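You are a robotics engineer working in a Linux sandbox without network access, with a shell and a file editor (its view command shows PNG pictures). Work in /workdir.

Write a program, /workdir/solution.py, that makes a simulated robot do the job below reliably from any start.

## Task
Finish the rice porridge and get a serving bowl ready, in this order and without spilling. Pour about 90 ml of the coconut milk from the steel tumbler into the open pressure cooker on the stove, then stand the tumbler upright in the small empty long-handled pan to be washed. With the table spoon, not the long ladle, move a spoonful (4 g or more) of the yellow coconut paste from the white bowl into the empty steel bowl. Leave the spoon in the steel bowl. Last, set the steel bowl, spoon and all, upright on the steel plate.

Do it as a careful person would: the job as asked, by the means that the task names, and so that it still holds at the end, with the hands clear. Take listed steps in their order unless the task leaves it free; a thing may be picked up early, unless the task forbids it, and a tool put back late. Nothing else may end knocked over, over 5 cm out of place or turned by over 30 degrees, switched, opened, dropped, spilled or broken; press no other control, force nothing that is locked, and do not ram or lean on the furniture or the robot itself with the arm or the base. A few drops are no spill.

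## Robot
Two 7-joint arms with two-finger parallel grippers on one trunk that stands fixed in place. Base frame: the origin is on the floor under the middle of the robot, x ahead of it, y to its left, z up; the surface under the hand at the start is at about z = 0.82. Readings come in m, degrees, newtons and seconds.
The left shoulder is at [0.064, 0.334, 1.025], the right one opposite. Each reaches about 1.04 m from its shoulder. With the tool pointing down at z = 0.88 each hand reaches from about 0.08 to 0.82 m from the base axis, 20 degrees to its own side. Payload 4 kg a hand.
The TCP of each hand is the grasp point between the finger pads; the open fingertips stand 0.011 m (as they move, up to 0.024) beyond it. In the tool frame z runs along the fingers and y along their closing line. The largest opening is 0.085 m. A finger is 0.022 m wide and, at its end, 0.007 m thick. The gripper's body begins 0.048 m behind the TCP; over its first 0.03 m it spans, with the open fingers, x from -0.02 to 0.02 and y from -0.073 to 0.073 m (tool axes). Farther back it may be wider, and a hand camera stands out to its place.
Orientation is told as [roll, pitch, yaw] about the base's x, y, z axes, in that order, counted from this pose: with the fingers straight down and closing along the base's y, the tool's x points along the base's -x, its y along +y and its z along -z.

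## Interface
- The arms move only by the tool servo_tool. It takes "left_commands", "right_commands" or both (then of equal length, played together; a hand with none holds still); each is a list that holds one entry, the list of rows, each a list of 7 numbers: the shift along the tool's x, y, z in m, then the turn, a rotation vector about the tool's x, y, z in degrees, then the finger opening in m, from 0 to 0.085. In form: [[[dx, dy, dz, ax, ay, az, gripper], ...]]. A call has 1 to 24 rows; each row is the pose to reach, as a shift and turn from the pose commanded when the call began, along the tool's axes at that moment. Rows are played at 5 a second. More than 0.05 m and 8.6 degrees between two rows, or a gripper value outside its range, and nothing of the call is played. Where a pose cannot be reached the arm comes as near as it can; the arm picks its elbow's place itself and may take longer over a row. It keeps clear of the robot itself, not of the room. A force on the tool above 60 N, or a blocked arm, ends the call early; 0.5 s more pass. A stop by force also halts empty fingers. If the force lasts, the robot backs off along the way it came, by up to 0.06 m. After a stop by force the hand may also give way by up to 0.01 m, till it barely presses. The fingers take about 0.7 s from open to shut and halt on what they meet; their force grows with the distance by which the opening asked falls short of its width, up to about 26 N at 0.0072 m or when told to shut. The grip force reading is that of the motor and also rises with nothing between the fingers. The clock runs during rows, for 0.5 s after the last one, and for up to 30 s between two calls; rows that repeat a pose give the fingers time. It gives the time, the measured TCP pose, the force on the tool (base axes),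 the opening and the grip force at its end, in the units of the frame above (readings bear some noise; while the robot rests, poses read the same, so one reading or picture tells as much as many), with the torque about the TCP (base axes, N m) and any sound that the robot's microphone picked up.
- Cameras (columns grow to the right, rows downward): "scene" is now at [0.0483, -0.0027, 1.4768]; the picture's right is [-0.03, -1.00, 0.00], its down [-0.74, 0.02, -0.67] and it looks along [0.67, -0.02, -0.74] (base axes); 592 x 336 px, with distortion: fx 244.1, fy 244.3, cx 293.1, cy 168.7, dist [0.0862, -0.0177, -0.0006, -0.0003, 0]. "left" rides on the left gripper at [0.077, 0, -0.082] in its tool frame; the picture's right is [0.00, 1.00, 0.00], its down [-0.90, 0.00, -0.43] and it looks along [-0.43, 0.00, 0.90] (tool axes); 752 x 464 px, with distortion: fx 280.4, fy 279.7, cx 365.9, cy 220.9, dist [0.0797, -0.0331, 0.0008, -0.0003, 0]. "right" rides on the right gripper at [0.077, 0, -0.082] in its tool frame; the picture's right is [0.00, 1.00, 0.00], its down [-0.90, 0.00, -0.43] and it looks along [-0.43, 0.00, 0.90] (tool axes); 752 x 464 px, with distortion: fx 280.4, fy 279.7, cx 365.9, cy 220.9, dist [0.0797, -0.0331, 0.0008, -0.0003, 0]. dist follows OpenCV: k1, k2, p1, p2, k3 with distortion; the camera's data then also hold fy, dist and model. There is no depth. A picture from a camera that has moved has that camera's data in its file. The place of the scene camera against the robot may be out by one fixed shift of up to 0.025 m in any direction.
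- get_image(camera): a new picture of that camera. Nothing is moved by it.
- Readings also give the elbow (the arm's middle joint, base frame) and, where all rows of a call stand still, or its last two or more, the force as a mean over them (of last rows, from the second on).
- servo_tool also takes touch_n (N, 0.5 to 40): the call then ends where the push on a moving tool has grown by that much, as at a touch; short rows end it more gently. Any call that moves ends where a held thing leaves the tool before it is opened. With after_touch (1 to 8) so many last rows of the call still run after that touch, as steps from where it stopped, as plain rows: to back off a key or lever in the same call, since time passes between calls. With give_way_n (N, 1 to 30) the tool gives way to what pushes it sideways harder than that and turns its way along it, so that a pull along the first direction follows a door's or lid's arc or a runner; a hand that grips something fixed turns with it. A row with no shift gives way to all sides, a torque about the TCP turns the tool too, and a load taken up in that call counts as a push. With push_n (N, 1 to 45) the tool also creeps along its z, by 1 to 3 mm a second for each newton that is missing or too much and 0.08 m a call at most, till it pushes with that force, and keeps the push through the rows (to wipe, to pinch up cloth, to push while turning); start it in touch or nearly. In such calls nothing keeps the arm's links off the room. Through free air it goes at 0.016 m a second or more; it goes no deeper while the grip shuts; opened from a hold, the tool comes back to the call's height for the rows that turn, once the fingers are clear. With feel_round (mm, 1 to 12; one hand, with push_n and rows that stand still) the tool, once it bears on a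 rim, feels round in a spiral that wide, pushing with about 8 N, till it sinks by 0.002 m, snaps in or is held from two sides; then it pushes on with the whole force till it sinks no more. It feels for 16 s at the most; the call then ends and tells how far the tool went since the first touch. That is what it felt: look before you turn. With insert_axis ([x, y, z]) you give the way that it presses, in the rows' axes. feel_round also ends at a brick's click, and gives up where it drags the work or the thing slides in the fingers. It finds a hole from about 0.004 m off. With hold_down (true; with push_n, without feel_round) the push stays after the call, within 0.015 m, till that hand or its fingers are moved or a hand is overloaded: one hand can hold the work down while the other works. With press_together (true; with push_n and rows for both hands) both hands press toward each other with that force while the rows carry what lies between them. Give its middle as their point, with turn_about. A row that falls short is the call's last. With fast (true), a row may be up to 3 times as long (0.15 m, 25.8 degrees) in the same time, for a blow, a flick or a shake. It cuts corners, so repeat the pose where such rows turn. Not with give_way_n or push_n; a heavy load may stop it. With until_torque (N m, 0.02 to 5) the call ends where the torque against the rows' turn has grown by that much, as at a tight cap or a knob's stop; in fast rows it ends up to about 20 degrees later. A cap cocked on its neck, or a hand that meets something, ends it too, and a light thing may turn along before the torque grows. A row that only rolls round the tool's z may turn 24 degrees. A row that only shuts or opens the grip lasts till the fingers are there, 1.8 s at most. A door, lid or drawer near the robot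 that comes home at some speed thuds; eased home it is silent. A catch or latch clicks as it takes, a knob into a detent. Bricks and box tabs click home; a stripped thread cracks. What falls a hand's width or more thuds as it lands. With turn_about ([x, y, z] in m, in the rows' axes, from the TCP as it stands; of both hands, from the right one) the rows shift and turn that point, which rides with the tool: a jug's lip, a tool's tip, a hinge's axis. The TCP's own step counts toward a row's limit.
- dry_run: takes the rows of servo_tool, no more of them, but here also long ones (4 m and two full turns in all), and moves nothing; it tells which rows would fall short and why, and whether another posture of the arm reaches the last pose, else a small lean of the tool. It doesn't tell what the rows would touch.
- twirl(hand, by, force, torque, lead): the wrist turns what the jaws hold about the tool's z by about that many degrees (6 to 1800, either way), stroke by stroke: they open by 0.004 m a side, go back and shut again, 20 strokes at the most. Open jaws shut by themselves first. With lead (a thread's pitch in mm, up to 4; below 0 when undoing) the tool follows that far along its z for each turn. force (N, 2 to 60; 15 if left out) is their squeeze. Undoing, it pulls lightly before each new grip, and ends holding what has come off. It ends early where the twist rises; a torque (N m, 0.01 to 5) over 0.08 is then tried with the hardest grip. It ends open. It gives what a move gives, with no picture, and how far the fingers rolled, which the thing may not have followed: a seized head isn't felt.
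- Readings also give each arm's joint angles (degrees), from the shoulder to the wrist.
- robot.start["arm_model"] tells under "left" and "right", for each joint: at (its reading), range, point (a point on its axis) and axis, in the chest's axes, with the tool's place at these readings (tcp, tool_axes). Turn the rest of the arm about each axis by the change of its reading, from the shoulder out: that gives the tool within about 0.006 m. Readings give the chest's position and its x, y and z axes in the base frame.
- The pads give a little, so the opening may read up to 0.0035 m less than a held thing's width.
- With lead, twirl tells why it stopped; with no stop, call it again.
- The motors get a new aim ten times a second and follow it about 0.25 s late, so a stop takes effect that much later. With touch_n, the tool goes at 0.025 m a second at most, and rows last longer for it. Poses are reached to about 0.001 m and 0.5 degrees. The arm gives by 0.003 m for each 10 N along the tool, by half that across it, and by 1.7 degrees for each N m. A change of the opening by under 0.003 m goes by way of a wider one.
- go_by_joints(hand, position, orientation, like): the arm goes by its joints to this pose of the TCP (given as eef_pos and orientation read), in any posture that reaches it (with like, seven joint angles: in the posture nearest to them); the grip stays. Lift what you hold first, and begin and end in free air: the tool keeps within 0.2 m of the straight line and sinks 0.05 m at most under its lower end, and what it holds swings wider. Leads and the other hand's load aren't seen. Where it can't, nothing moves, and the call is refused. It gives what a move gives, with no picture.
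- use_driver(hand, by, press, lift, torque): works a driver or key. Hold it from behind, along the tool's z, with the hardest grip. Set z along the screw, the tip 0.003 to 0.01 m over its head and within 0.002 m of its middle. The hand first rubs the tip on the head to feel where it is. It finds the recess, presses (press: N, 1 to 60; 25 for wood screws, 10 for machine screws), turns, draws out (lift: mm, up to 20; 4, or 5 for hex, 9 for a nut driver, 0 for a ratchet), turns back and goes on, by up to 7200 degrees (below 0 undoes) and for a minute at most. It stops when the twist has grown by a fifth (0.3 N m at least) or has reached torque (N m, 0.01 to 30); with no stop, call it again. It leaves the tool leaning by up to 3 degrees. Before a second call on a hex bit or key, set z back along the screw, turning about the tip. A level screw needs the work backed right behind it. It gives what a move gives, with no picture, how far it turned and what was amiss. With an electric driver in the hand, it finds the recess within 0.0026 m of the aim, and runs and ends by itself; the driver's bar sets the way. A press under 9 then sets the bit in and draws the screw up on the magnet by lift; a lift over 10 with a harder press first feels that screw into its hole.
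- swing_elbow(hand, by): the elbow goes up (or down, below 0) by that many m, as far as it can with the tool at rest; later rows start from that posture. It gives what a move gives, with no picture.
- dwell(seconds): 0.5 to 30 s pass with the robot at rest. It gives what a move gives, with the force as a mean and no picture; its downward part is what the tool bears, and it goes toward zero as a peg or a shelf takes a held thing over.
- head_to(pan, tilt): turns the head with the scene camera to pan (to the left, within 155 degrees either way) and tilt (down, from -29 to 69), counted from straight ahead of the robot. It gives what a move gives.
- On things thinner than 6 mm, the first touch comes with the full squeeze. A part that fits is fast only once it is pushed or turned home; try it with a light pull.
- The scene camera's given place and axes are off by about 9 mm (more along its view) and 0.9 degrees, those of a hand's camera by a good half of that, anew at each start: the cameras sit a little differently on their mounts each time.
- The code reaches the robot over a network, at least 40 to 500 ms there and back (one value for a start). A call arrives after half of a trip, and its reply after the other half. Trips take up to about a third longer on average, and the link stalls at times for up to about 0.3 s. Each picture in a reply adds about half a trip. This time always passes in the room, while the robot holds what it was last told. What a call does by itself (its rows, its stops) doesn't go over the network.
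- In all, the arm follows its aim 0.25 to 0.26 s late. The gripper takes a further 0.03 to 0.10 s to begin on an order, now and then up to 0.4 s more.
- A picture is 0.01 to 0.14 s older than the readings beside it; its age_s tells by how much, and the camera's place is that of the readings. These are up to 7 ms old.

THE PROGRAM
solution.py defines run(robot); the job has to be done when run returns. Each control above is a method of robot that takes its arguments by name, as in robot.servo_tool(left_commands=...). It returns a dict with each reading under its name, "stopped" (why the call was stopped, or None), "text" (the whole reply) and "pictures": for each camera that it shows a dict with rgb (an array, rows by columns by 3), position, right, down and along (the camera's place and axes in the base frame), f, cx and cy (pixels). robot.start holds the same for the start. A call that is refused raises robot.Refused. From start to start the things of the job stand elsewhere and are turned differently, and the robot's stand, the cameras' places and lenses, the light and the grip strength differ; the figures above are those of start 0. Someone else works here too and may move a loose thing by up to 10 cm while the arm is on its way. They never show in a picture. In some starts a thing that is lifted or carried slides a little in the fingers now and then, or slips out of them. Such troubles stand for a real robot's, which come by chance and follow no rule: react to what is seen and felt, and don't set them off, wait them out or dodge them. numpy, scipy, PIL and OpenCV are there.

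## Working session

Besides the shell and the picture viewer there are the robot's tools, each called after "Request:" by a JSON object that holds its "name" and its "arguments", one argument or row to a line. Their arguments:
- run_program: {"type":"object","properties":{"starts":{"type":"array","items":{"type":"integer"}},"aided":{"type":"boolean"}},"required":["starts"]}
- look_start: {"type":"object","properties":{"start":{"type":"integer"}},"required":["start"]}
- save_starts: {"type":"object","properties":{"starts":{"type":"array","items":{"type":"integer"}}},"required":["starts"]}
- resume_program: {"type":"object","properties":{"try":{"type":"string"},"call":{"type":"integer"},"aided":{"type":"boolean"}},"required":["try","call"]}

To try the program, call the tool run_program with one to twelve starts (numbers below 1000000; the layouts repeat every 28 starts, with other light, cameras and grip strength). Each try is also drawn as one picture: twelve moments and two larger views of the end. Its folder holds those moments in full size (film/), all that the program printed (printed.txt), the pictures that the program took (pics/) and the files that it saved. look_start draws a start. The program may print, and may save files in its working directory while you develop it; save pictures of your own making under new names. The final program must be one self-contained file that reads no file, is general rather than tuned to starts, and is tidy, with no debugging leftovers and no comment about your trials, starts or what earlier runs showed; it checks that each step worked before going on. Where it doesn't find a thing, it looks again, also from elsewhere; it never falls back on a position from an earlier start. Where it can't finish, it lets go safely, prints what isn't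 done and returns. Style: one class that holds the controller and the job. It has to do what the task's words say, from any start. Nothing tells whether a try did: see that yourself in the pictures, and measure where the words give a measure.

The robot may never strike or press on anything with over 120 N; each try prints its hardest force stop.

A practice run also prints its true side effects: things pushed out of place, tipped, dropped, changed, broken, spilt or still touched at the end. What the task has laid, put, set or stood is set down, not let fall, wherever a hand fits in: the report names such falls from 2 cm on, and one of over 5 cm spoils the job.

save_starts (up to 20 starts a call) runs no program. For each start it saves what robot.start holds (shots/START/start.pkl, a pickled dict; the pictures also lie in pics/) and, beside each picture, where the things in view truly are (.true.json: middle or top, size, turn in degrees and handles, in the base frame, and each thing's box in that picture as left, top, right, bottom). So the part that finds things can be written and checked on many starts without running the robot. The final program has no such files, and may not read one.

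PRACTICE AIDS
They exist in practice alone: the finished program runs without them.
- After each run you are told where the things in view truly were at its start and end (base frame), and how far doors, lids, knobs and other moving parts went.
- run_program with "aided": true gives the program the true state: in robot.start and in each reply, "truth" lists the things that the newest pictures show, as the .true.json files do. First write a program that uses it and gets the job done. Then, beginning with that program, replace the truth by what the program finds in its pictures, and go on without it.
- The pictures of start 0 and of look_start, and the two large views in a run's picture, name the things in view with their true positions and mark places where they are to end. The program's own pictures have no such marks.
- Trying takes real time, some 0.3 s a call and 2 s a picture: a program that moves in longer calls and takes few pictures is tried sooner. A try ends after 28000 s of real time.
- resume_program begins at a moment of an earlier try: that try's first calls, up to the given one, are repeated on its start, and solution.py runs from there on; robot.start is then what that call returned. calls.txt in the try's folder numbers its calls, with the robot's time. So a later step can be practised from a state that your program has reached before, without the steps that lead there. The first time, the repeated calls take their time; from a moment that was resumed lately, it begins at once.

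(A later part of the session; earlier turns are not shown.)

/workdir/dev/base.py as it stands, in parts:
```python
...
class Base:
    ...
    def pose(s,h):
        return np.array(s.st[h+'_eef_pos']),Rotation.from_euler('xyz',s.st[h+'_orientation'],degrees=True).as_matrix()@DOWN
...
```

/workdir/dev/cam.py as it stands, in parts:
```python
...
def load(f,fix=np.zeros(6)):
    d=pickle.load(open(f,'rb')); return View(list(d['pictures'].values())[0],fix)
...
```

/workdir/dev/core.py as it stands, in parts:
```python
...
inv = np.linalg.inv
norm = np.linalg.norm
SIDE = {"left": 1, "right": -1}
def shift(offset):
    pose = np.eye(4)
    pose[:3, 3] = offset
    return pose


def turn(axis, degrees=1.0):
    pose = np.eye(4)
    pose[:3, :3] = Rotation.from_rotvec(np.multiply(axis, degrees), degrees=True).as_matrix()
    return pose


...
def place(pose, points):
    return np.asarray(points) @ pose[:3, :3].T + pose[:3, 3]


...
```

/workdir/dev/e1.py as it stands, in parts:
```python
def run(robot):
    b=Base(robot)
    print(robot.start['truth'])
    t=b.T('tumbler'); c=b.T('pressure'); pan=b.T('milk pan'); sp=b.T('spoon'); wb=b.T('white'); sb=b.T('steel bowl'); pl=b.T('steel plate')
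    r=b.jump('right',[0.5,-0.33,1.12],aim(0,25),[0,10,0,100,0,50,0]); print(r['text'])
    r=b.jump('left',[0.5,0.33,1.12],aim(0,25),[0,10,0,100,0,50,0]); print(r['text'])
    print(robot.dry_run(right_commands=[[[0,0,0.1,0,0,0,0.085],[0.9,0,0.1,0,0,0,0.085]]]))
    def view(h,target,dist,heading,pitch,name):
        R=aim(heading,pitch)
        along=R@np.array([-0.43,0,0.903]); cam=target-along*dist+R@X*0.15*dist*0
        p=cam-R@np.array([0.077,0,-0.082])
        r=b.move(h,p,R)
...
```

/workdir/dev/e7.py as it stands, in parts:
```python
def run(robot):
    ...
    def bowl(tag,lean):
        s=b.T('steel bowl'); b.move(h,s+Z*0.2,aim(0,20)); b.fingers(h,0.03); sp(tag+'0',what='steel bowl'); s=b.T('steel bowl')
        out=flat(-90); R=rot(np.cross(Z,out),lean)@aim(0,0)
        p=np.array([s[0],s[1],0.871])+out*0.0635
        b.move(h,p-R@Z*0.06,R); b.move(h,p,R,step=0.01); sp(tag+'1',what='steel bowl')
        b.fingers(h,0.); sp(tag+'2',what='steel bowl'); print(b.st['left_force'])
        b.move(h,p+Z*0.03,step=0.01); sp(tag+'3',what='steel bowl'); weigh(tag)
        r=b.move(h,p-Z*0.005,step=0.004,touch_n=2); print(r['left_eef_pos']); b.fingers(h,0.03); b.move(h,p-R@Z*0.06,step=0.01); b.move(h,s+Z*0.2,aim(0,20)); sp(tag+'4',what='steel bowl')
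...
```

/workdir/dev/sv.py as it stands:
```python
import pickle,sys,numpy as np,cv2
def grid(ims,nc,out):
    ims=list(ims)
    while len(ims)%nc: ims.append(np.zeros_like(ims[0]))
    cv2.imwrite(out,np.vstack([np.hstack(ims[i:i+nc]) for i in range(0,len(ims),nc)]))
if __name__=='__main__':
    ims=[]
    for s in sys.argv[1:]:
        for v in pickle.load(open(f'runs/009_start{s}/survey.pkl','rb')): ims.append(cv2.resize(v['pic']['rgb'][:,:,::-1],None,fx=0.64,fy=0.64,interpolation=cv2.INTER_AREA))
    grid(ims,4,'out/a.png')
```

View /workdir/out/a.png

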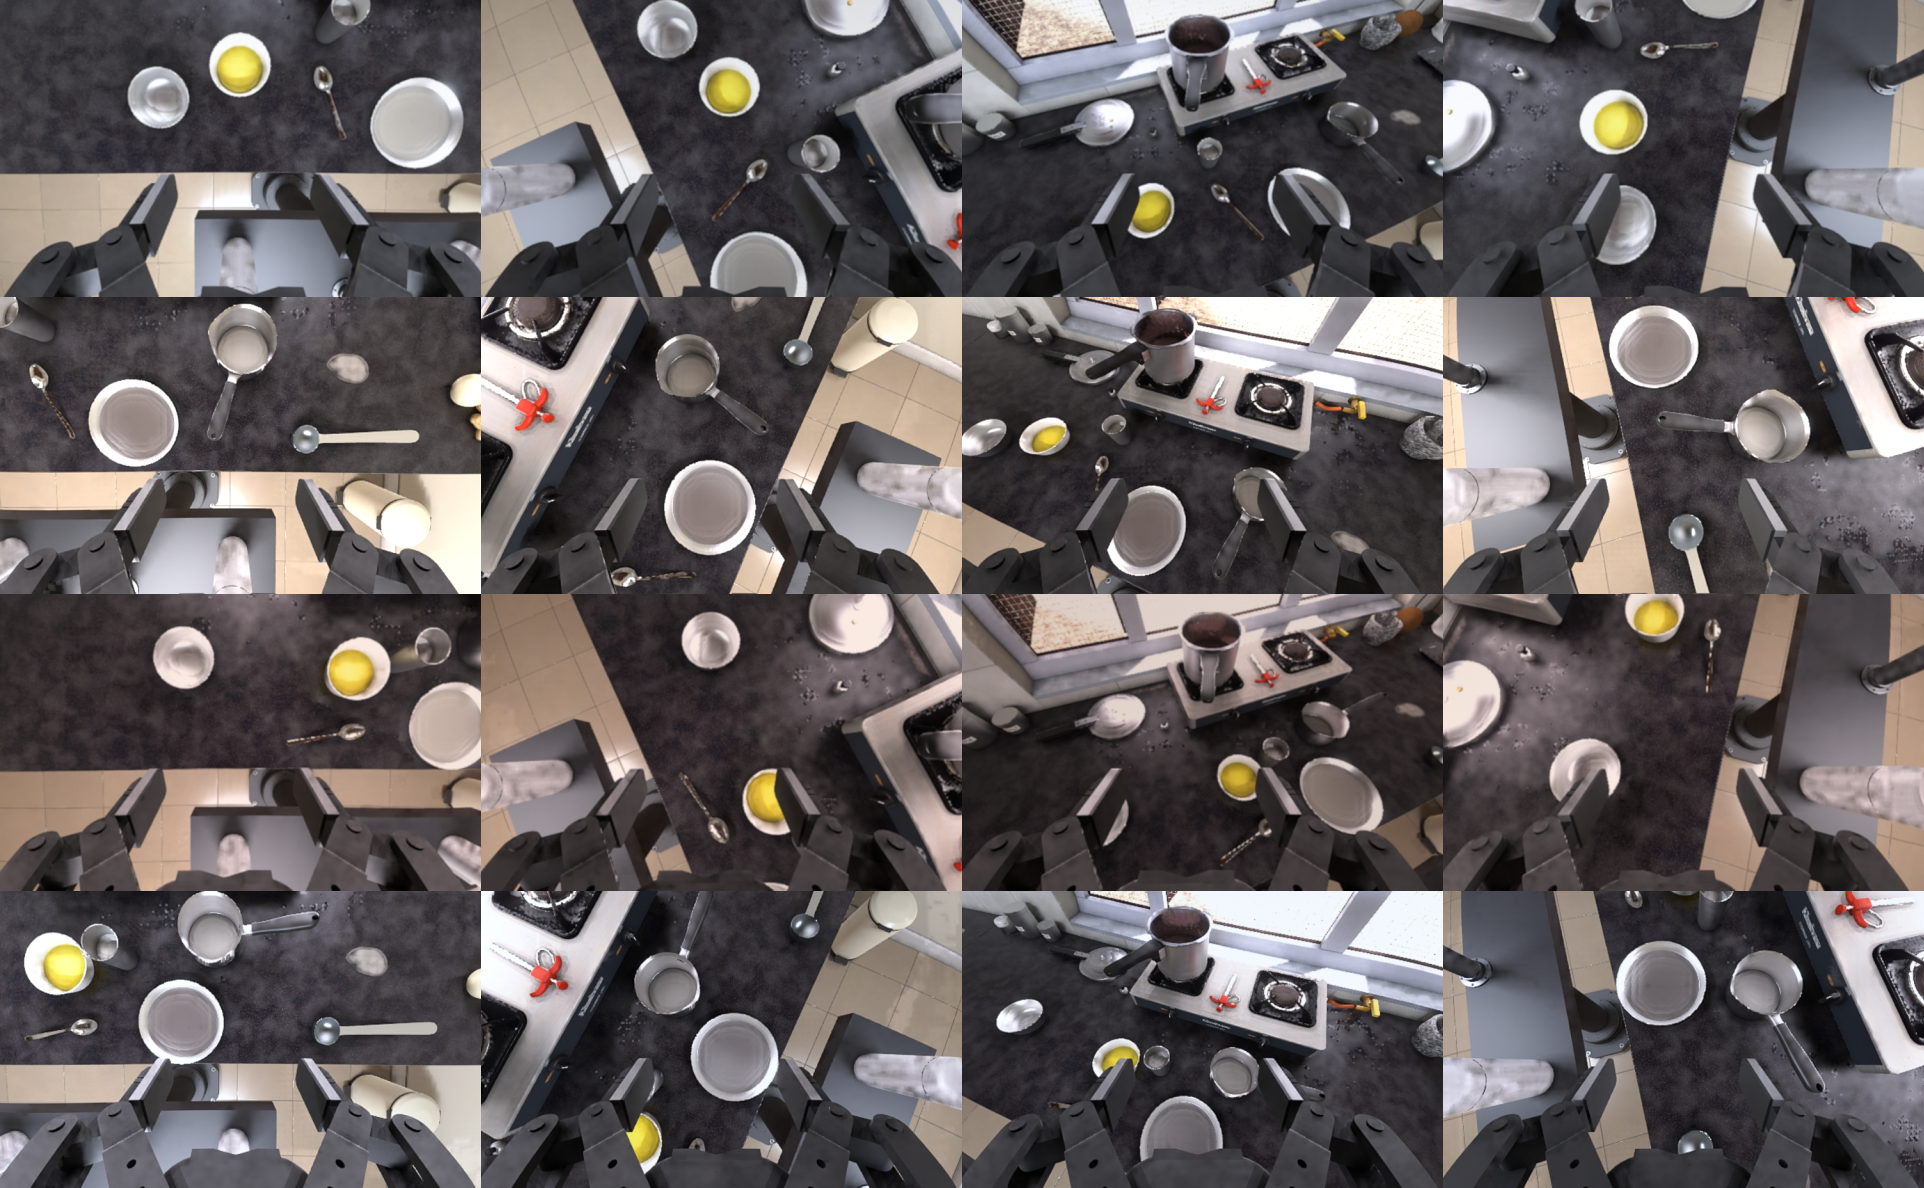

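```bash
cd /workdir && cat > dev/vis.py <<'E'
from core import *
def box(low, high):
    """Points that fill a box, at most 2 cm apart."""
    axes = [np.linspace(a, b, int(np.ceil((b - a) / 0.02)) + 1) for a, b in zip(low, high)]
    return np.array(list(itertools.product(*axes)))

def finger_parts(width):
    half, tip = width / 2, 0.024 - 0.013 * (width / 0.085) ** 2
    pad = box([-0.011, half, tip - 0.038], [0.011, half + 0.008, tip])
    link = box([-0.014, half, tip - 0.062], [0.014, half + 0.02, tip - 0.038])
    knuckle = np.r_[box([-0.02, half, tip - 0.05], [0.02, half + 0.03, tip - 0.045]), box([-0.02, 0, -0.08], [0.02, 0.06, -0.075])]
    return [part * [1, side, 1] for part in (pad, link, knuckle) for side in (1, -1)] + [box([-0.02, -0.04, -0.08], [0.02, 0.04, -0.048])]

def pixels(view, points):
    local = place(inv(view.pose), points)
    return local[..., :2] / np.maximum(local[..., 2:], 1e-3) * view.focal + view.middle

def rays(view, spots):
    flat = (spots - view.middle) / view.focal
    direction = np.c_[flat, np.ones(len(flat))] @ view.pose[:3, :3].T
    return direction / norm(direction, axis=1, keepdims=True)

def make_view(picture, tool, width, mount=np.eye(4)):
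    lens = np.array([[picture["f"], 0, picture["cx"]], [0, picture["fy"], picture["cy"]], [0, 0, 1]])
    size = picture["rgb"].shape[1::-1]
    table = cv2.initUndistortRectifyMap(lens, np.array(picture["dist"], float), None, lens, size, cv2.CV_32FC1)
    rgb = cv2.remap(picture["rgb"].astype(np.float32), *table, cv2.INTER_CUBIC, borderMode=cv2.BORDER_REPLICATE)
    given = shift(picture["position"])
    given[:3, :3] = Rotation.from_matrix(np.array([picture[axis] for axis in ("right", "down", "along")]).T).as_matrix()
    view = SimpleNamespace(rgb=rgb, grey=rgb.mean(axis=2), given=given, pose=given @ mount, tool=tool,
                           focal=np.diag(lens)[:2], middle=lens[:2, 2])
    view.free = cv2.remap(np.ones(size[::-1], np.uint8), *table, cv2.INTER_NEAREST)
    for part in finger_parts(width):
        cv2.fillConvexPoly(view.free, cv2.convexHull(pixels(view, place(tool, part)).astype(np.int32)), 0)
    view.free = cv2.erode(view.free, np.ones((15, 15)))
    return view

def calibrate(views):
    sift = cv2.SIFT_create(contrastThreshold=0.012)
    found = [sift.detectAndCompute((255 * np.clip(v.grey / 255, 0, 1) ** 0.6).astype(np.uint8), v.free) for v in views]
    def meet(a, b, spots_a, spots_b):
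        ray_a, ray_b, base = rays(a, spots_a), rays(b, spots_b), b.pose[:3, 3] - a.pose[:3, 3]
        normal = np.cross(ray_a, ray_b); sine = norm(normal, axis=1) + 1e-9
        far_a, far_b = (np.sum(np.cross(base, ray) * normal, axis=1) / sine**2 for ray in (ray_b, ray_a))
        return normal @ base / sine / np.hypot(far_a, far_b) * a.focal[0], a.pose[2, 3] + ray_a[:, 2] * far_a
    pairs = []
    for (a, (keys_a, looks_a)), (b, (keys_b, looks_b)) in itertools.combinations(zip(views, found), 2):
        matches = [m for m, n in cv2.BFMatcher().knnMatch(looks_a, looks_b, k=2) if m.distance < 0.75 * n.distance]
        if len(matches) > 5:
            spots_a = np.array([keys_a[m.queryIdx].pt for m in matches]); spots_b = np.array([keys_b[m.trainIdx].pt for m in matches])
            gap, height = meet(a, b, spots_a, spots_b)
            good = (abs(gap) < 10) & (height > 0.78) & (height < 1.1)
            pairs.append((a, b, spots_a[good], spots_b[good]))
    def gaps(fix):
        for view in views: view.pose = view.given @ shift(fix[:3] * 0.005) @ turn(fix[3:], 0.5)
        return np.concatenate([meet(*pair)[0] for pair in pairs] + [0.3 * fix])
    fix = np.zeros(6)
    for scale in (2, 0.7, 0.3):
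        fit = least_squares(gaps, fix, loss="cauchy", f_scale=scale); fix = fit.x
    g=gaps(fix)[:-6]; H=np.concatenate([meet(*pair)[1] for pair in pairs]); ok=abs(g)<0.6
    return fix, [len(p[2]) for p in pairs], ok.sum(), np.median(abs(g)), np.median(H[ok&(H<0.835)]), (ok&(H<0.835)).sum(), 0.3*np.sqrt(np.diag(inv(fit.jac.T@fit.jac)))
E
cat > dev/t1.py <<'E'
from vis import *
import pickle,time
from sv import grid
np.set_printoptions(precision=2,suppress=True,linewidth=190)
F={}
for s in range(12):
    D=pickle.load(open(f'runs/009_start{s}/survey.pkl','rb'))
    V=[make_view(d['pic'],d['tool'],d['width']) for d in D]
    for k,h in enumerate(SIDE):
        t=time.time(); r=calibrate(V[4*k:4*k+4]); F[s,h]=r[0]
        print(s,h[0],r[0],r[1],r[2],'%.2f %.4f'%r[3:5],r[5],r[6],'%.1f'%(time.time()-t))
pickle.dump(F,open('out/fixes.pkl','wb'))
ims=[(v.rgb*(0.5+0.5*v.free[...,None])+(1-v.free[...,None])*np.array([60,0,0])).clip(0,255).astype(np.uint8)[:,:,::-1] for v in V[1::4]]
for f,w in(('runs/008_start0/k5cl.pkl',0.0102),('runs/008_start0/w1l.pkl',0.03)):
    p=pickle.load(open(f,'rb'))['pictures']['left']; v=make_view(p,np.eye(4),0); 
    cam=shift([0.077,0,-0.082]); cam[:3,:3]=np.array([[0,1,0],[-0.9025,0,-0.4306],[-0.4306,0,0.9025]]).T
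    v=make_view(p,v.given@inv(cam),w)
    ims.append((v.rgb*(0.5+0.5*v.free[...,None])+(1-v.free[...,None])*np.array([60,0,0])).clip(0,255).astype(np.uint8)[:,:,::-1])
grid(ims,2,'out/a.png')
E
python3 dev/t1.py
```

```text
0 l [-0.77  0.36  0.94  0.68 -0.69 -0.04] [130, 20, 25, 15, 67, 11] 232 0.13 0.8181 215 [0.12 0.13 0.24 0.13 0.13 0.24] 1.2
0 r [ 0.14  0.37 -0.51  0.76  0.73 -0.83] [104, 18, 93, 29, 50, 14] 249 0.20 0.8204 183 [0.12 0.12 0.14 0.14 0.14 0.15] 1.2
1 l [ 0.16 -0.64  0.34 -0.6  -0.84  0.68] [153, 41, 92, 40, 87, 19] 379 0.15 0.8174 364 [0.14 0.15 0.12 0.17 0.16 0.11] 0.9
1 r [ 0.18 -0.02 -1.08 -0.69 -0.14 -0.82] [122, 32, 136, 50, 101, 25] 377 0.16 0.8202 340 [0.12 0.14 0.16 0.16 0.14 0.14] 1.0
2 l [ 0.64  0.29 -0.73  1.03 -0.25  0.52] [181, 16, 128, 40, 141, 15] 472 0.12 0.8208 456 [0.1  0.14 0.12 0.15 0.11 0.1 ] 1.0
2 r [-0.25  0.99 -1.22  0.12  0.56  0.12] [76, 12, 71, 23, 75, 13] 217 0.19 0.8167 171 [0.1  0.12 0.16 0.14 0.11 0.17] 0.9
3 l [ 0.41 -0.86  0.06 -0.29 -0.21  0.4 ] [216, 44, 123, 69, 122, 39] 553 0.12 0.8185 527 [0.12 0.09 0.08 0.1  0.14 0.07] 1.0
3 r [ 0.07  0.77 -1.25  0.41  0.79 -0.73] [144, 19, 146, 41, 118, 19] 424 0.13 0.8204 378 [0.09 0.13 0.12 0.15 0.11 0.12] 1.0
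4 l [-0.59 -0.09  0.41 -0.   -0.02  0.78] [182, 37, 169, 57, 139, 21] 555 0.12 0.8193 533 [0.09 0.12 0.16 0.13 0.11 0.15] 0.9
4 r [ 0.03  0.42 -1.4   0.12 -0.36 -0.47] [79, 25, 91, 43, 70, 12] 263 0.17 0.8223 219 [0.14 0.14 0.11 0.16 0.15 0.13] 0.8
5 l [ 0.41 -1.26  1.59  0.87  0.23  0.4 ] [231, 53, 181, 41, 117, 45] 610 0.13 0.8201 593 [0.1  0.1  0.09 0.11 0.11 0.1 ] 1.1
5 r [ 0.21 -1.36  0.05 -0.53  0.57  1.74] [138, 44, 30, 37, 128, 21] 331 0.16 0.8149 284 [0.1  0.09 0.17 0.1  0.11 0.18] 1.0
6 l [-0.68 -0.29  0.58 -0.33 -0.46 -0.61] [135, 30, 64, 31, 75, 17] 318 0.13 0.8196 296 [0.09 0.16 0.18 0.18 0.09 0.18] 1.0
6 r [ 0.15 -0.4  -2.83  0.54 -0.14  1.08] [88, 26, 108, 39, 79, 24] 304 0.16 0.8207 258 [0.08 0.12 0.13 0.13 0.09 0.12] 1.0
7 l [-0.58 -0.37  0.34  0.17  0.24  0.46] [161, 22, 126, 27, 89, 17] 391 0.14 0.8195 377 [0.09 0.11 0.16 0.12 0.1  0.16] 0.9
7 r [-0.29 -0.47 -0.29 -1.06  0.16 -0.65] [91, 22, 95, 40, 51, 14] 265 0.14 0.8158 238 [0.12 0.1  0.11 0.1  0.13 0.13] 1.0
8 l [-0.97  0.27  0.4  -0.75 -0.85  0.14] [208, 46, 181, 55, 146, 40] 615 0.13 0.8201 591 [0.11 0.14 0.11 0.15 0.13 0.11] 0.9
8 r [ 0.51 -0.69 -0.02 -0.52 -0.08 -0.52] [121, 34, 89, 40, 101, 13] 321 0.16 0.8168 276 [0.09 0.12 0.14 0.14 0.1  0.14] 1.1
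9 l [-0.46  0.04 -0.   -0.   -0.16 -0.31] [122, 48, 96, 36, 71, 24] 349 0.12 0.8199 319 [0.11 0.11 0.12 0.11 0.12 0.13] 1.1
9 r [ 0.36 -0.24 -0.17 -0.18  0.54  0.38] [126, 32, 99, 39, 76, 37] 346 0.14 0.8175 280 [0.09 0.08 0.11 0.09 0.1  0.13] 1.0
10 l [ 0.26 -0.42  1.34  1.65  1.22  0.22] [151, 30, 90, 28, 85, 21] 347 0.16 0.8231 312 [0.11 0.17 0.13 0.19 0.13 0.14] 1.0
10 r [-0.48  0.16  0.23  0.17 -0.62 -0.32] [61, 22, 51, 31, 51, 13] 184 0.16 0.8158 133 [0.09 0.14 0.12 0.17 0.09 0.13] 1.0
11 l [0.2  0.43 2.32 0.86 0.21 0.48] [191, 28, 132, 30, 91, 19] 419 0.12 0.8204 405 [0.12 0.13 0.11 0.13 0.13 0.15] 1.2
11 r [ 0.15 -0.82 -0.71  0.05  0.33 -0.13] [133, 36, 98, 36, 116, 18] 360 0.17 0.8223 301 [0.07 0.11 0.14 0.12 0.07 0.16] 1.1
```

View /workdir/out/a.png

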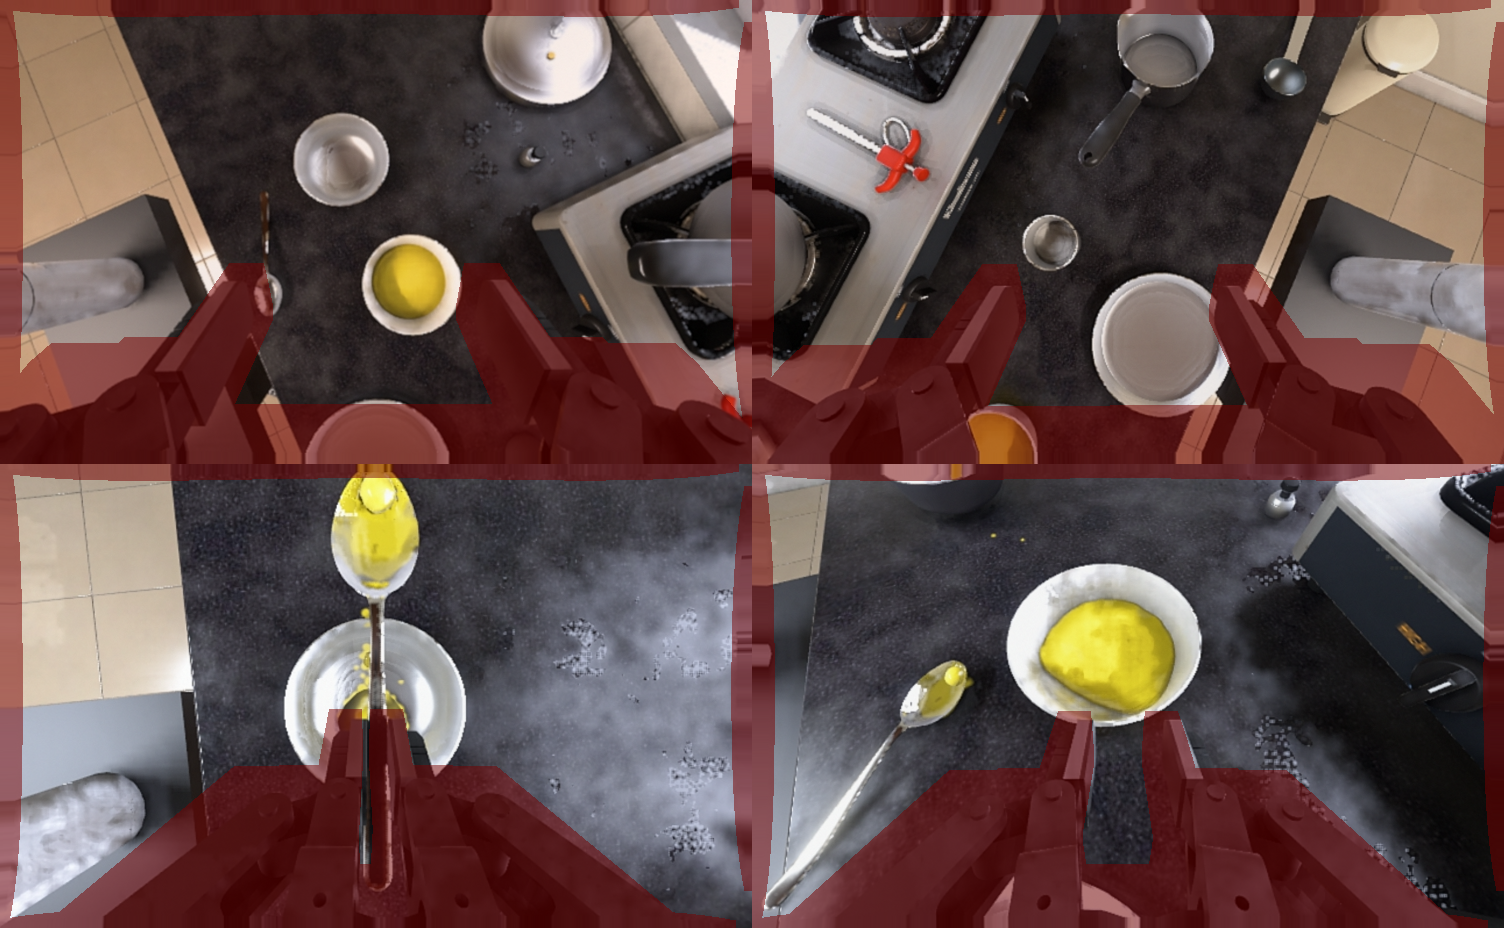

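```bash
cd /workdir && cat >> dev/vis.py <<'E'

def on_level(view, spots, height):
    direction = rays(view, spots)
    return view.pose[:3, 3] + direction * ((height - view.pose[2, 3]) / direction[:, 2:])

def from_above(view, image, corner, cell, size):
    """The picture as seen from straight above: columns along x, rows along y, on the level of the corner."""
    lens = np.c_[np.r_[np.diag(view.focal), [[0, 0]]], [*view.middle, 1]]
    plane = np.r_[np.c_[X * cell, Y * cell, corner], [[0, 0, 1]]]
    return cv2.warpPerspective(image, lens @ (inv(view.pose) @ plane)[:3], size, flags=cv2.INTER_LINEAR | cv2.WARP_INVERSE_MAP)

def matches(views, counter, reach, half=16, cell=0.0015, thr=0.6):
    corner, size = np.array([0.2, -0.85, counter]), (430, 1130)
    maps = []
    for v in views:
        grey = from_above(v, np.log(v.grey + 20), corner, cell, size)
        grain = np.tanh((cv2.GaussianBlur(grey, (0, 0), 1.0) - cv2.GaussianBlur(grey, (0, 0), 5)) / 0.08)
        maps.append((grain, cv2.erode(from_above(v, v.free, corner, cell, size), np.ones((2 * half + 1,) * 2))))
    pairs = []
    for (a, (grain_a, free_a)), (b, (grain_b, free_b)) in itertools.combinations(zip(views, maps), 2):
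        found = []
        wide = half + reach
        for row, col in itertools.product(range(wide, size[1] - wide, 24), range(wide, size[0] - wide, 24)):
            if free_a[row, col] and free_b[row, col]:
                fit = cv2.matchTemplate(grain_b[row - wide:row + wide + 1, col - wide:col + wide + 1],
                                        grain_a[row - half:row + half + 1, col - half:col + half + 1], cv2.TM_CCOEFF_NORMED)
                _, best, _, (x, y) = cv2.minMaxLoc(fit[1:-1, 1:-1])
                peak = fit[y:y + 3, x:x + 3]
                bend = np.array([2 * best - peak[1, 0] - peak[1, 2], 2 * best - peak[0, 1] - peak[2, 1]])
                if best > thr and best == peak.max() and bend.min() > 0.02:
                    off = np.array([x, y]) + 1 - reach + np.array([peak[1, 2] - peak[1, 0], peak[2, 1] - peak[0, 1]]) / (2 * bend)
                    found.append([[col, row, 0], [col + off[0], row + off[1], 0]])
        if len(found) > 3:
            points = corner + np.array(found) * cell
            pairs.append((a, b, pixels(a, points[:, 0]), pixels(b, points[:, 1])))
    return pairs

def calibrate2(views, sz=0.01, rounds=((16,(0.003,0.001,0.0005)),)):
    fix = np.zeros(13)
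    def gaps(fix):
        for v in views:
            f = fix[:6] if v.hand == "left" else fix[6:12]
            v.pose = v.given @ shift(f[:3] * 0.005) @ turn(f[3:], 0.5)
        z = 0.82 + sz * fix[12]
        return np.concatenate([(on_level(a, sa, z) - on_level(b, sb, z))[:, :2].ravel() for a, b, sa, sb in pairs] + [0.0003 * fix])
    for reach, scales in rounds:
        pairs = matches(views, 0.82 + sz * fix[12], reach)
        for scale in scales:
            fit = least_squares(gaps, fix, loss="cauchy", f_scale=scale); fix = fit.x
        g = gaps(fix)[:-13]
    return fix, len(g)//2, (norm(g.reshape(-1,2),axis=1)<0.001).sum(), np.median(abs(g))*1000, 0.82+sz*fix[12], pairs
E
cat > dev/t1.py <<'E'
from vis import *
import pickle,time
from sv import grid
np.set_printoptions(precision=2,suppress=True,linewidth=190)
F=pickle.load(open('out/fixes.pkl','rb')); G={}
for s in range(12):
    D=pickle.load(open(f'runs/009_start{s}/survey.pkl','rb'))
    V=[make_view(d['pic'],d['tool'],d['width']) for d in D]
    for v,d in zip(V,D): v.hand=d['hand']
    t=time.time(); r=calibrate2(V)
    G[s,'left']=r[0][:6]; G[s,'right']=r[0][6:12]
    print(s,r[0][:12]-np.r_[F[s,'left'],F[s,'right']],r[1],r[2],'%.2f %.4f'%r[3:5],'%.1f'%(time.time()-t))
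    if s==5:
        for a,b,sa,sb in r[5]:
            g=(on_level(a,sa,r[4])-on_level(b,sb,r[4]))[:,:2]*1000; ok=norm(g,axis=1)<2
            print('  ',[v is a for v in V].index(True),[v is b for v in V].index(True),len(g),ok.sum(),np.median(g[ok],axis=0) if ok.any() else '')
pickle.dump(G,open('out/fixes2.pkl','wb'))
E
python3 dev/t1.py
```

```text
0 [-0.02  0.13 -0.3   0.07  0.09  0.26 -0.21  0.25  0.06  0.16  0.34  0.2 ] 1172 737 0.39 0.8196 1.9
1 [-0.01 -0.12 -0.17 -0.24  0.09  0.25 -0.11  0.18  0.23  0.1   0.21  0.36] 1508 914 0.45 0.8185 1.9
2 [ 0.31  0.09  0.07 -0.06 -0.25 -0.02  0.27  0.11 -0.31  0.09 -0.14 -0.38] 1439 936 0.36 0.8193 2.0
3 [ 0.03  0.02 -0.02 -0.09  0.05  0.04 -0.08  0.27  0.03  0.17  0.14  0.19] 1539 1027 0.32 0.8185 2.2
4 [ 0.13 -0.03 -0.02 -0.15 -0.06  0.07  0.22  0.08  0.19 -0.11 -0.23 -0.  ] 1445 923 0.39 0.8195 2.3
5 [ 0.17 -0.13  0.11 -0.25 -0.11 -0.03  0.25  0.04 -0.63  0.03 -0.15 -0.57] 1550 1044 0.32 0.8197 1.8
   0 1 117 88 [0.01 0.04]
   0 2 55 26 [-0.23  0.07]
   0 3 104 68 [ 0.06 -0.03]
   0 4 36 28 [-0.4   0.07]
   0 5 14 8 [-0.37  0.68]
   0 6 76 68 [-0.03  0.13]
   0 7 22 13 [-0.29  0.77]
   1 2 57 50 [-0.11  0.08]
   1 3 89 60 [ 0.15 -0.05]
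   1 4 21 21 [-0.43 -0.18]
   1 6 66 62 [-0.11  0.11]
   2 3 25 19 [0.11 0.06]
   2 4 85 69 [ 0.02 -0.12]
   2 5 78 67 [ 0.   -0.22]
   2 6 83 67 [0.18 0.06]
   2 7 62 52 [-0.09  0.  ]
   3 4 25 25 [-0.3   0.06]
   3 6 39 34 [-0.17  0.26]
   3 7 7 4 [-0.1   0.64]
   4 5 114 84 [0.01 0.03]
   4 6 58 36 [0.09 0.29]
   4 7 106 89 [0.02 0.07]
   5 6 61 39 [0.07 0.21]
   5 7 106 87 [0.03 0.08]
   6 7 44 29 [ 0.07 -0.25]
6 [ 0.14  0.31 -0.18  0.24 -0.07 -0.    0.01  0.2   0.02  0.09  0.06  0.1 ] 1457 977 0.38 0.8197 1.9
7 [ 0.01 -0.11 -0.1  -0.21  0.07  0.12  0.07  0.04 -0.45  0.05  0.08 -0.28] 1494 1028 0.34 0.8199 2.0
8 [ 0.05  0.12 -0.12  0.03  0.03 -0.01  0.01 -0.08 -0.23 -0.1   0.14 -0.07] 1367 839 0.41 0.8202 1.9
9 [ 0.05  0.09 -0.21 -0.05  0.03  0.14 -0.1   0.16 -0.27  0.17  0.24  0.02] 1383 708 0.57 0.8203 2.0
10 [ 0.52  0.47  0.12  0.32 -0.42 -0.48  0.34 -0.   -0.29 -0.01 -0.24 -0.29] 1346 858 0.42 0.8193 2.1
11 [ 0.07  0.01  0.04 -0.11  0.03  0.02  0.01  0.01  0.15 -0.15  0.06  0.18] 1428 979 0.32 0.8199 2.1
```

```bash
cd /workdir && cat >> dev/vis.py <<'E'

def circle(radius, count=120):
    angle = np.linspace(0, 2 * np.pi, count + 1)
    return radius * np.c_[np.cos(angle), np.sin(angle), 0 * angle]

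def fine_above(view,image,corner,cell,size):
    k=3
    return cv2.resize(from_above(view, image, corner - (X + Y) * cell / k, cell / k, (size[0] * k, size[1] * k)), size, interpolation=cv2.INTER_AREA)

def edge_map(views, corner, cell, size, soft=0.06):
    total = np.zeros((size[1], size[0], 3), np.float32)
    for view in views:
        grey = cv2.GaussianBlur(fine_above(view, np.log(view.grey + 20), corner, cell, size), (0, 0), 0.7)
        dy, dx = np.gradient(grey)
        free = from_above(view, view.free, corner, cell, size)
        weight = free / (dx**2 + dy**2 + soft**2)
        total += np.dstack([(dx**2 - dy**2) * weight, 2 * dx * dy * weight, free])
    return total

def score_map(total, outline, cell, lam, blur=0.7):
    half = int(abs(outline).max() / cell) + 3
    kernel = np.zeros((2 * half + 1, 2 * half + 1, 3), np.float32)
    step = np.diff(outline, axis=0); angle = 2 * np.arctan2(step[:, 1], step[:, 0]); length=norm(step,axis=1)
    spots = np.round((outline[1:] + outline[:-1]) / 2 / cell).astype(int) + half
    np.add.at(kernel, (spots[:, 1], spots[:, 0]), np.c_[-np.cos(angle), -np.sin(angle), np.ones(len(angle))] * (length/length.sum())[:,None])
    kernel = cv2.GaussianBlur(kernel, (0, 0), blur)
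    a, b, seen = (cv2.filter2D(total[..., k], -1, kernel[..., k], borderType=cv2.BORDER_CONSTANT) for k in range(3))
    return (a + b) / (seen + lam)
E
cat > dev/dat.py <<'E'
from vis import *
import pickle,time
from sv import grid
np.set_printoptions(precision=3,suppress=True,linewidth=190)
def flat(d): return np.array([np.cos(np.radians(d)),np.sin(np.radians(d)),0.])
def truths(lists):
    T={}
    for L in lists:
        for t in L or []:
            if 'centre' not in t or 'yaw' not in t: continue
            c=np.array(t['centre']); n=t['name']
            k={'tumbl':'tumbler','press':'cooker','milk ':'pan','white':'white bowl'}.get(n[:5],n)
            if k=='pan': c=c-place(turn(Z,t['yaw']),[0.0752,-0.0038,0])
            if k=='cooker': c=c+[0.058,-0.009,0]
            T[k]=(c,t['yaw'])
    return T
def survey(s):
    G=pickle.load(open('out/fixes2.pkl','rb'))
    D=pickle.load(open(f'runs/009_start{s}/survey.pkl','rb')); V=[]
    for d in D:
        f=G[s,d['hand']]; v=make_view(d['pic'],d['tool'],d['width'],shift(f[:3]*0.005)@turn(f[3:],0.5)); v.hand=d['hand']; V.append(v)
    return V,truths([d['truth'] for d in D])
E
cat > dev/t2.py <<'E'
from dat import *
R={'tumbler':(0.035,0.091),'pan':(0.069,0.070),'white bowl':(0.066,0.058),'steel bowl':(0.066,0.051),'steel plate':(0.104,0.018),'cooker':(0.09,0.251)}
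for s in range(12):
    V,T=survey(s); line=''; t=time.time()
    for n,(r,h) in R.items():
        corner=np.array([0.1,-0.9,0.82+h]); cell=0.002; size=(500,900)
        S=score_map(edge_map(V,corner,cell,size),circle(r,400),cell,1.0)
        P=corner+np.dstack([*np.meshgrid(np.arange(size[0]),np.arange(size[1])),np.zeros(size[::-1])])*cell
        d=norm((P-T[n][0])[...,:2],axis=2)
        i=np.unravel_index(np.argmax(S*(d<0.02)),S.shape); j=np.unravel_index(np.argmax(S*(d>0.02)),S.shape)
        who=[k for k in T if norm((T[k][0]-P[j])[:2])<0.03]
        line+='%s %.2f %2.0f,%2.0f/%.2f %-4s| '%(n[:2],S[i],*((P[i]-T[n][0])[:2]*1000),S[j],who[0][-4:] if who else '%.1f,%.1f'%tuple(P[j][:2]))
    print(s,line,'%.1f'%(time.time()-t))
E
python3 dev/t2.py
```

```text
0 tu 0.64  0, 0/0.30 0.8,-0.2| pa 0.62 -1,-0/0.33 0.9,-0.3| wh 0.76  1, 0/0.62 bowl| st 0.66  1,-2/0.64 bowl| st 0.71  2, 0/0.51 0.8,0.4| co 0.38  1, 3/0.15 oker|  2.8
1 tu 0.51  0,-2/0.33 0.9,-0.4| pa 0.57 -1,-1/0.39 bowl| wh 0.74  0, 2/0.56 bowl| st 0.63  1, 0/0.63 bowl| st 0.72  1, 0/0.52 0.9,0.4| co 0.45  1, 1/0.19 oker|  2.8
2 tu 0.51  1,-2/0.30 0.9,-0.1| pa 0.61 -1,-0/0.34 1.0,-0.4| wh 0.71 -1, 0/0.61 bowl| st 0.71  0,-1/0.55 bowl| st 0.71  1,-1/0.54 0.9,0.4| co 0.45  1, 1/0.18 oker|  3.5
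3 tu 0.54  0,-0/0.31 0.9,-0.4| pa 0.59 -1, 1/0.35 bowl| wh 0.74  0, 2/0.60 bowl| st 0.68 -1,-1/0.64 bowl| st 0.70  1, 0/0.52 0.9,0.4| co 0.45  1, 1/0.18 oker|  3.7
4 tu 0.55  0,-0/0.32 0.8,-0.4| pa 0.60 -0,-1/0.37 bowl| wh 0.76  0, 1/0.62 bowl| st 0.66  1,-2/0.62 bowl| st 0.72  0, 0/0.54 0.9,0.4| co 0.45  1, 1/0.17 oker|  4.0
5 tu 0.56  1,-0/0.30 0.9,-0.3| pa 0.52  1,-0/0.40 bowl| wh 0.73 -1,-0/0.63 bowl| st 0.69 -1, 1/0.59 bowl| st 0.74  1, 0/0.55 0.9,0.4| co 0.48  3, 1/0.18 1.1,0.3|  4.0
6 tu 0.55 -1,-1/0.29 0.9,-0.1| pa 0.62 -2,-0/0.35 bowl| wh 0.73 -1,-0/0.62 bowl| st 0.69 -3,-1/0.56 bowl| st 0.72 -1, 1/0.53 0.9,0.4| co 0.42 -1, 1/0.20 oker|  3.8
7 tu 0.58 -1,-1/0.34 0.8,0.0| pa 0.59 -2,-1/0.36 bowl| wh 0.71 -1,-1/0.64 bowl| st 0.72 -1,-2/0.53 bowl| st 0.74  0,-0/0.56 0.9,0.3| co 0.45  1, 1/0.16 1.1,0.3|  3.7
8 tu 0.54 -2, 1/0.34 0.9,-0.2| pa 0.54 -1, 3/0.39 bowl| wh 0.74 -1,-0/0.59 bowl| st 0.63 -1,-2/0.62 bowl| st 0.74  0, 0/0.55 0.9,0.4| co 0.45  1, 1/0.19 oker|  3.3
9 tu 0.61  0,-1/0.32 0.8,-0.4| pa 0.66 -1,-0/0.35 0.9,-0.3| wh 0.75  0,-2/0.60 bowl| st 0.66 -0,-3/0.63 bowl| st 0.72  0,-0/0.54 0.9,0.4| co 0.43  1, 1/0.17 oker|  3.2
10 tu 0.54 -1,-1/0.32 0.9,-0.1| pa 0.58 -1, 0/0.34 bowl| wh 0.63 -1, 1/0.62 bowl| st 0.73 -1, 0/0.48 bowl| st 0.74  0,-0/0.53 0.9,0.3| co 0.48  1, 1/0.18 oker|  3.3
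11 tu 0.58 -1,-0/0.32 0.8,-0.1| pa 0.51  1, 0/0.37 bowl| wh 0.76  0, 0/0.65 bowl| st 0.69 -1,-2/0.62 bowl| st 0.69  0,-1/0.56 0.9,0.4| co 0.48  1, 1/0.19 oker|  2.9
```

```bash
cd /workdir && cat >> dev/dat.py <<'E'
CAM=shift([0.077,0,-0.082]); CAM[:3,:3]=Rotation.from_matrix(np.array([[0,1,0],[-0.9025,0,-0.4306],[-0.4306,0,0.9025]]).T).as_matrix()
def oldview(f,w=0.085,s=0,h='left'):
    G=pickle.load(open('out/fixes2.pkl','rb')); fx=G[s,h]; d=pickle.load(open(f,'rb')); p=d['pictures'][h]
    v=make_view(p,np.eye(4),0); v=make_view(p,v.given@inv(CAM),w,shift(fx[:3]*0.005)@turn(fx[3:],0.5)); v.truth=truths([d.get('truth')]); return v
def strip(v,frame,half=(0.11,0.035),cell=0.0003,curves=()):
    u=SimpleNamespace(**vars(v)); u.pose=inv(frame)@v.pose
    size=(int(2*half[0]/cell),int(2*half[1]/cell)); corner=np.array([-half[0],-half[1],0])
    im=np.ascontiguousarray(from_above(u,v.rgb,corner,cell,size).clip(0,255).astype(np.uint8)[:,:,::-1])
    for C in curves:
        for q in (on_level(u,pixels(v,C),0)-corner)[:,:2]/cell: cv2.circle(im,tuple(np.round(q).astype(int)),1,(0,0,255),-1)
    return im
E
cat > dev/t3.py <<'E'
from dat import *
def spoon_outline():
    s=[-0.094,-0.092,-0.086,-0.07,-0.05,-0.02,0.0,0.02,0.03,0.034,0.038,0.045,0.053,0.062,0.072,0.081,0.088,0.092,0.094]
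    w=[0,0.004,0.006,0.006,0.005,0.004,0.0033,0.003,0.003,0.005,0.0105,0.016,0.019,0.0198,0.018,0.0145,0.010,0.0055,0]
    h=np.interp(s,[-0.094,-0.075,-0.05,-0.02,0.025,0.04,0.094],[0.002,0.002,0.005,0.011,0.017,0.013,0.012])
    half=np.c_[s,w,h]; P=np.r_[half,half[-2::-1]*[1,-1,1]]
    L=np.r_[0,np.cumsum(norm(np.diff(P,axis=0),axis=1))]; t=np.linspace(0,L[-1],130)
    return np.c_[tuple(np.interp(t,L,P[:,k]) for k in range(3))]
O=spoon_outline(); ims=[]
for f in ['s0l','s1l','s4l']:
    v=oldview(f'runs/008_start0/{f}.pkl'); c,yaw=v.truth['spoon']; F=shift([c[0],c[1],0.82])@turn(Z,yaw)
    ims.append(strip(v,F@shift(Z*0.012),curves=[place(F,O)]))
v=oldview('runs/008_start0/w1l.pkl'); c,yaw=v.truth['spoon']; F=shift([c[0],c[1],0.82])@turn(Z,yaw); ims.append(strip(v,F@shift(Z*0.012),curves=[place(F,O)]))
V,T=survey(0); c,yaw=T['spoon']; F=shift([c[0],c[1],0.82])@turn(Z,yaw)
for v in V[:6]: ims.append(strip(v,F@shift(Z*0.012),curves=[place(F,O)]))
grid(ims,2,'out/a.png')
E
python3 dev/t3.py
```

```text
(no output)
```

View /workdir/out/a.png

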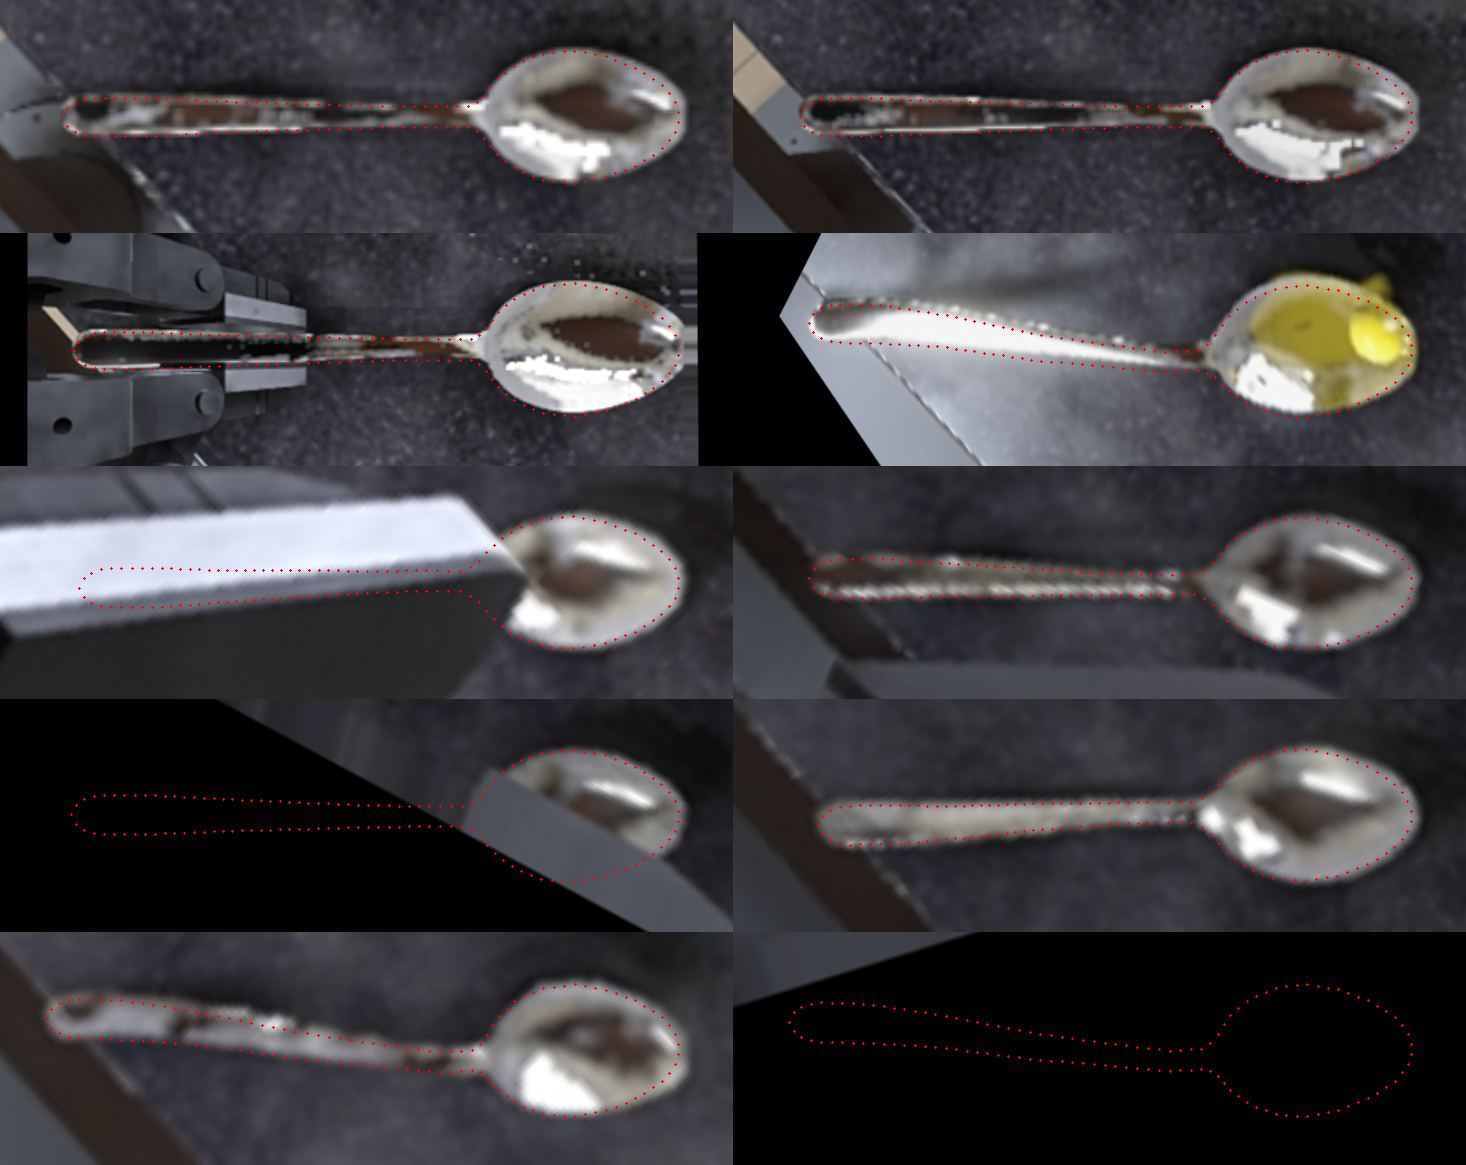

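```bash
cd /workdir && cat >> dev/dat.py <<'E'
def resample(P,n):
    L=np.r_[0,np.cumsum(norm(np.diff(P,axis=0),axis=1))]; t=np.linspace(0,L[-1],n)
    return np.c_[tuple(np.interp(t,L,P[:,k]) for k in range(3))]
def spoon_outline():
    s=[-0.094,-0.092,-0.086,-0.07,-0.05,-0.02,0.0,0.02,0.03,0.034,0.038,0.045,0.053,0.062,0.072,0.081,0.088,0.093,0.095]
    w=[0,0.004,0.006,0.006,0.005,0.004,0.0033,0.003,0.003,0.005,0.0115,0.0168,0.0196,0.0203,0.0187,0.0152,0.0108,0.0055,0]
    h=np.interp(s,[-0.094,-0.075,-0.05,-0.02,0.025,0.04,0.094],[0.002,0.002,0.005,0.011,0.017,0.013,0.012])
    half=np.c_[s,w,h]; return resample(np.r_[half,half[-2::-1]*[1,-1,1]],240)
E
cat > dev/t3.py <<'E'
from dat import *
O=spoon_outline(); bowl=O[O[:,0]>0.034]; i=np.argmax(O[:,0]>0.034); stem=np.r_[O[-i:],O[1:i]]
ims=[]
for s in range(12):
    V,T=survey(s); t=time.time()
    corner=np.array([0.1,-0.9,0.83]); cell=0.003; size=(300,600)
    E=edge_map(V,corner,cell,size,0.08)
    yaws=np.arange(-180,180,6)
    A=np.array([[score_map(E,place(turn(Z,y),p),cell,1.0) for p in (bowl,stem)] for y in yaws]).clip(0)
    S=np.sqrt(A[:,0]*A[:,1]); Yw=yaws[S.argmax(0)]; S=S.max(0)
    P=corner+np.dstack([*np.meshgrid(np.arange(size[0]),np.arange(size[1])),np.zeros(size[::-1])])*cell
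    d=norm((P-T['spoon'][0])[...,:2],axis=2)
    i=np.unravel_index(np.argmax(S*(d<0.02)),S.shape); j=np.unravel_index(np.argmax(S*(d>0.03)),S.shape)
    print(s,'%.2f'%S[i],A[list(yaws).index(Yw[i]),:,i[0],i[1]],(P[i]-T['spoon'][0])[:2],Yw[i]-T['spoon'][1],'| %.2f'%S[j],P[j][:2],'%.1f'%(time.time()-t))
    if s in(2,8):
        for k in (0,2,5,6,7):
            if k>3: ims.append(strip(V[k],shift([*T['pan'][0][:2],0.9])@turn(Z,T['pan'][1])@shift(X*0.1),(0.18,0.08),0.001))
        for k in (2,6): ims.append(strip(V[k],shift([*T['cooker'][0][:2],1.065])@turn(Z,157)@shift(X*0.1),(0.18,0.08),0.001))
grid(ims,5,'out/a.png')
E
python3 dev/t3.py
```

```text
0 0.49 [0.59  0.405] [-0.001 -0.   ] 0.0 | 0.30 [ 0.301 -0.585] 5.1
1 0.46 [0.671 0.321] [ 0.004 -0.001] -1.0 | 0.34 [ 0.814 -0.138] 4.8
2 0.46 [0.584 0.368] [ 0.001 -0.003] 1.0 | 0.32 [ 0.814 -0.195] 4.4
3 0.40 [0.64  0.256] [0.004 0.   ] -2.0 | 0.33 [ 0.403 -0.582] 4.9
4 0.38 [0.564 0.25 ] [ 0.001 -0.   ] 3.0 | 0.33 [ 0.76  -0.081] 5.9
5 0.41 [0.642 0.265] [0.002 0.003] 4.0 | 0.30 [ 0.814 -0.234] 4.6
6 0.40 [0.628 0.251] [-0.003  0.003] -2.0 | 0.32 [ 0.403 -0.636] 4.0
7 0.48 [0.596 0.393] [0. 0.] 2.0 | 0.29 [0.823 0.393] 4.2
8 0.44 [0.62  0.314] [ 0. -0.] 1.0 | 0.33 [ 0.406 -0.579] 5.1
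9 0.52 [0.581 0.473] [-0.001 -0.001] 2.0 | 0.32 [ 0.76  -0.135] 5.2
10 0.44 [0.637 0.302] [-0.004  0.003] -2.0 | 0.32 [ 0.814 -0.291] 5.0
11 0.43 [0.54 0.34] [ 0.    -0.002] -4.0 | 0.30 [ 0.376 -0.633] 5.2
```

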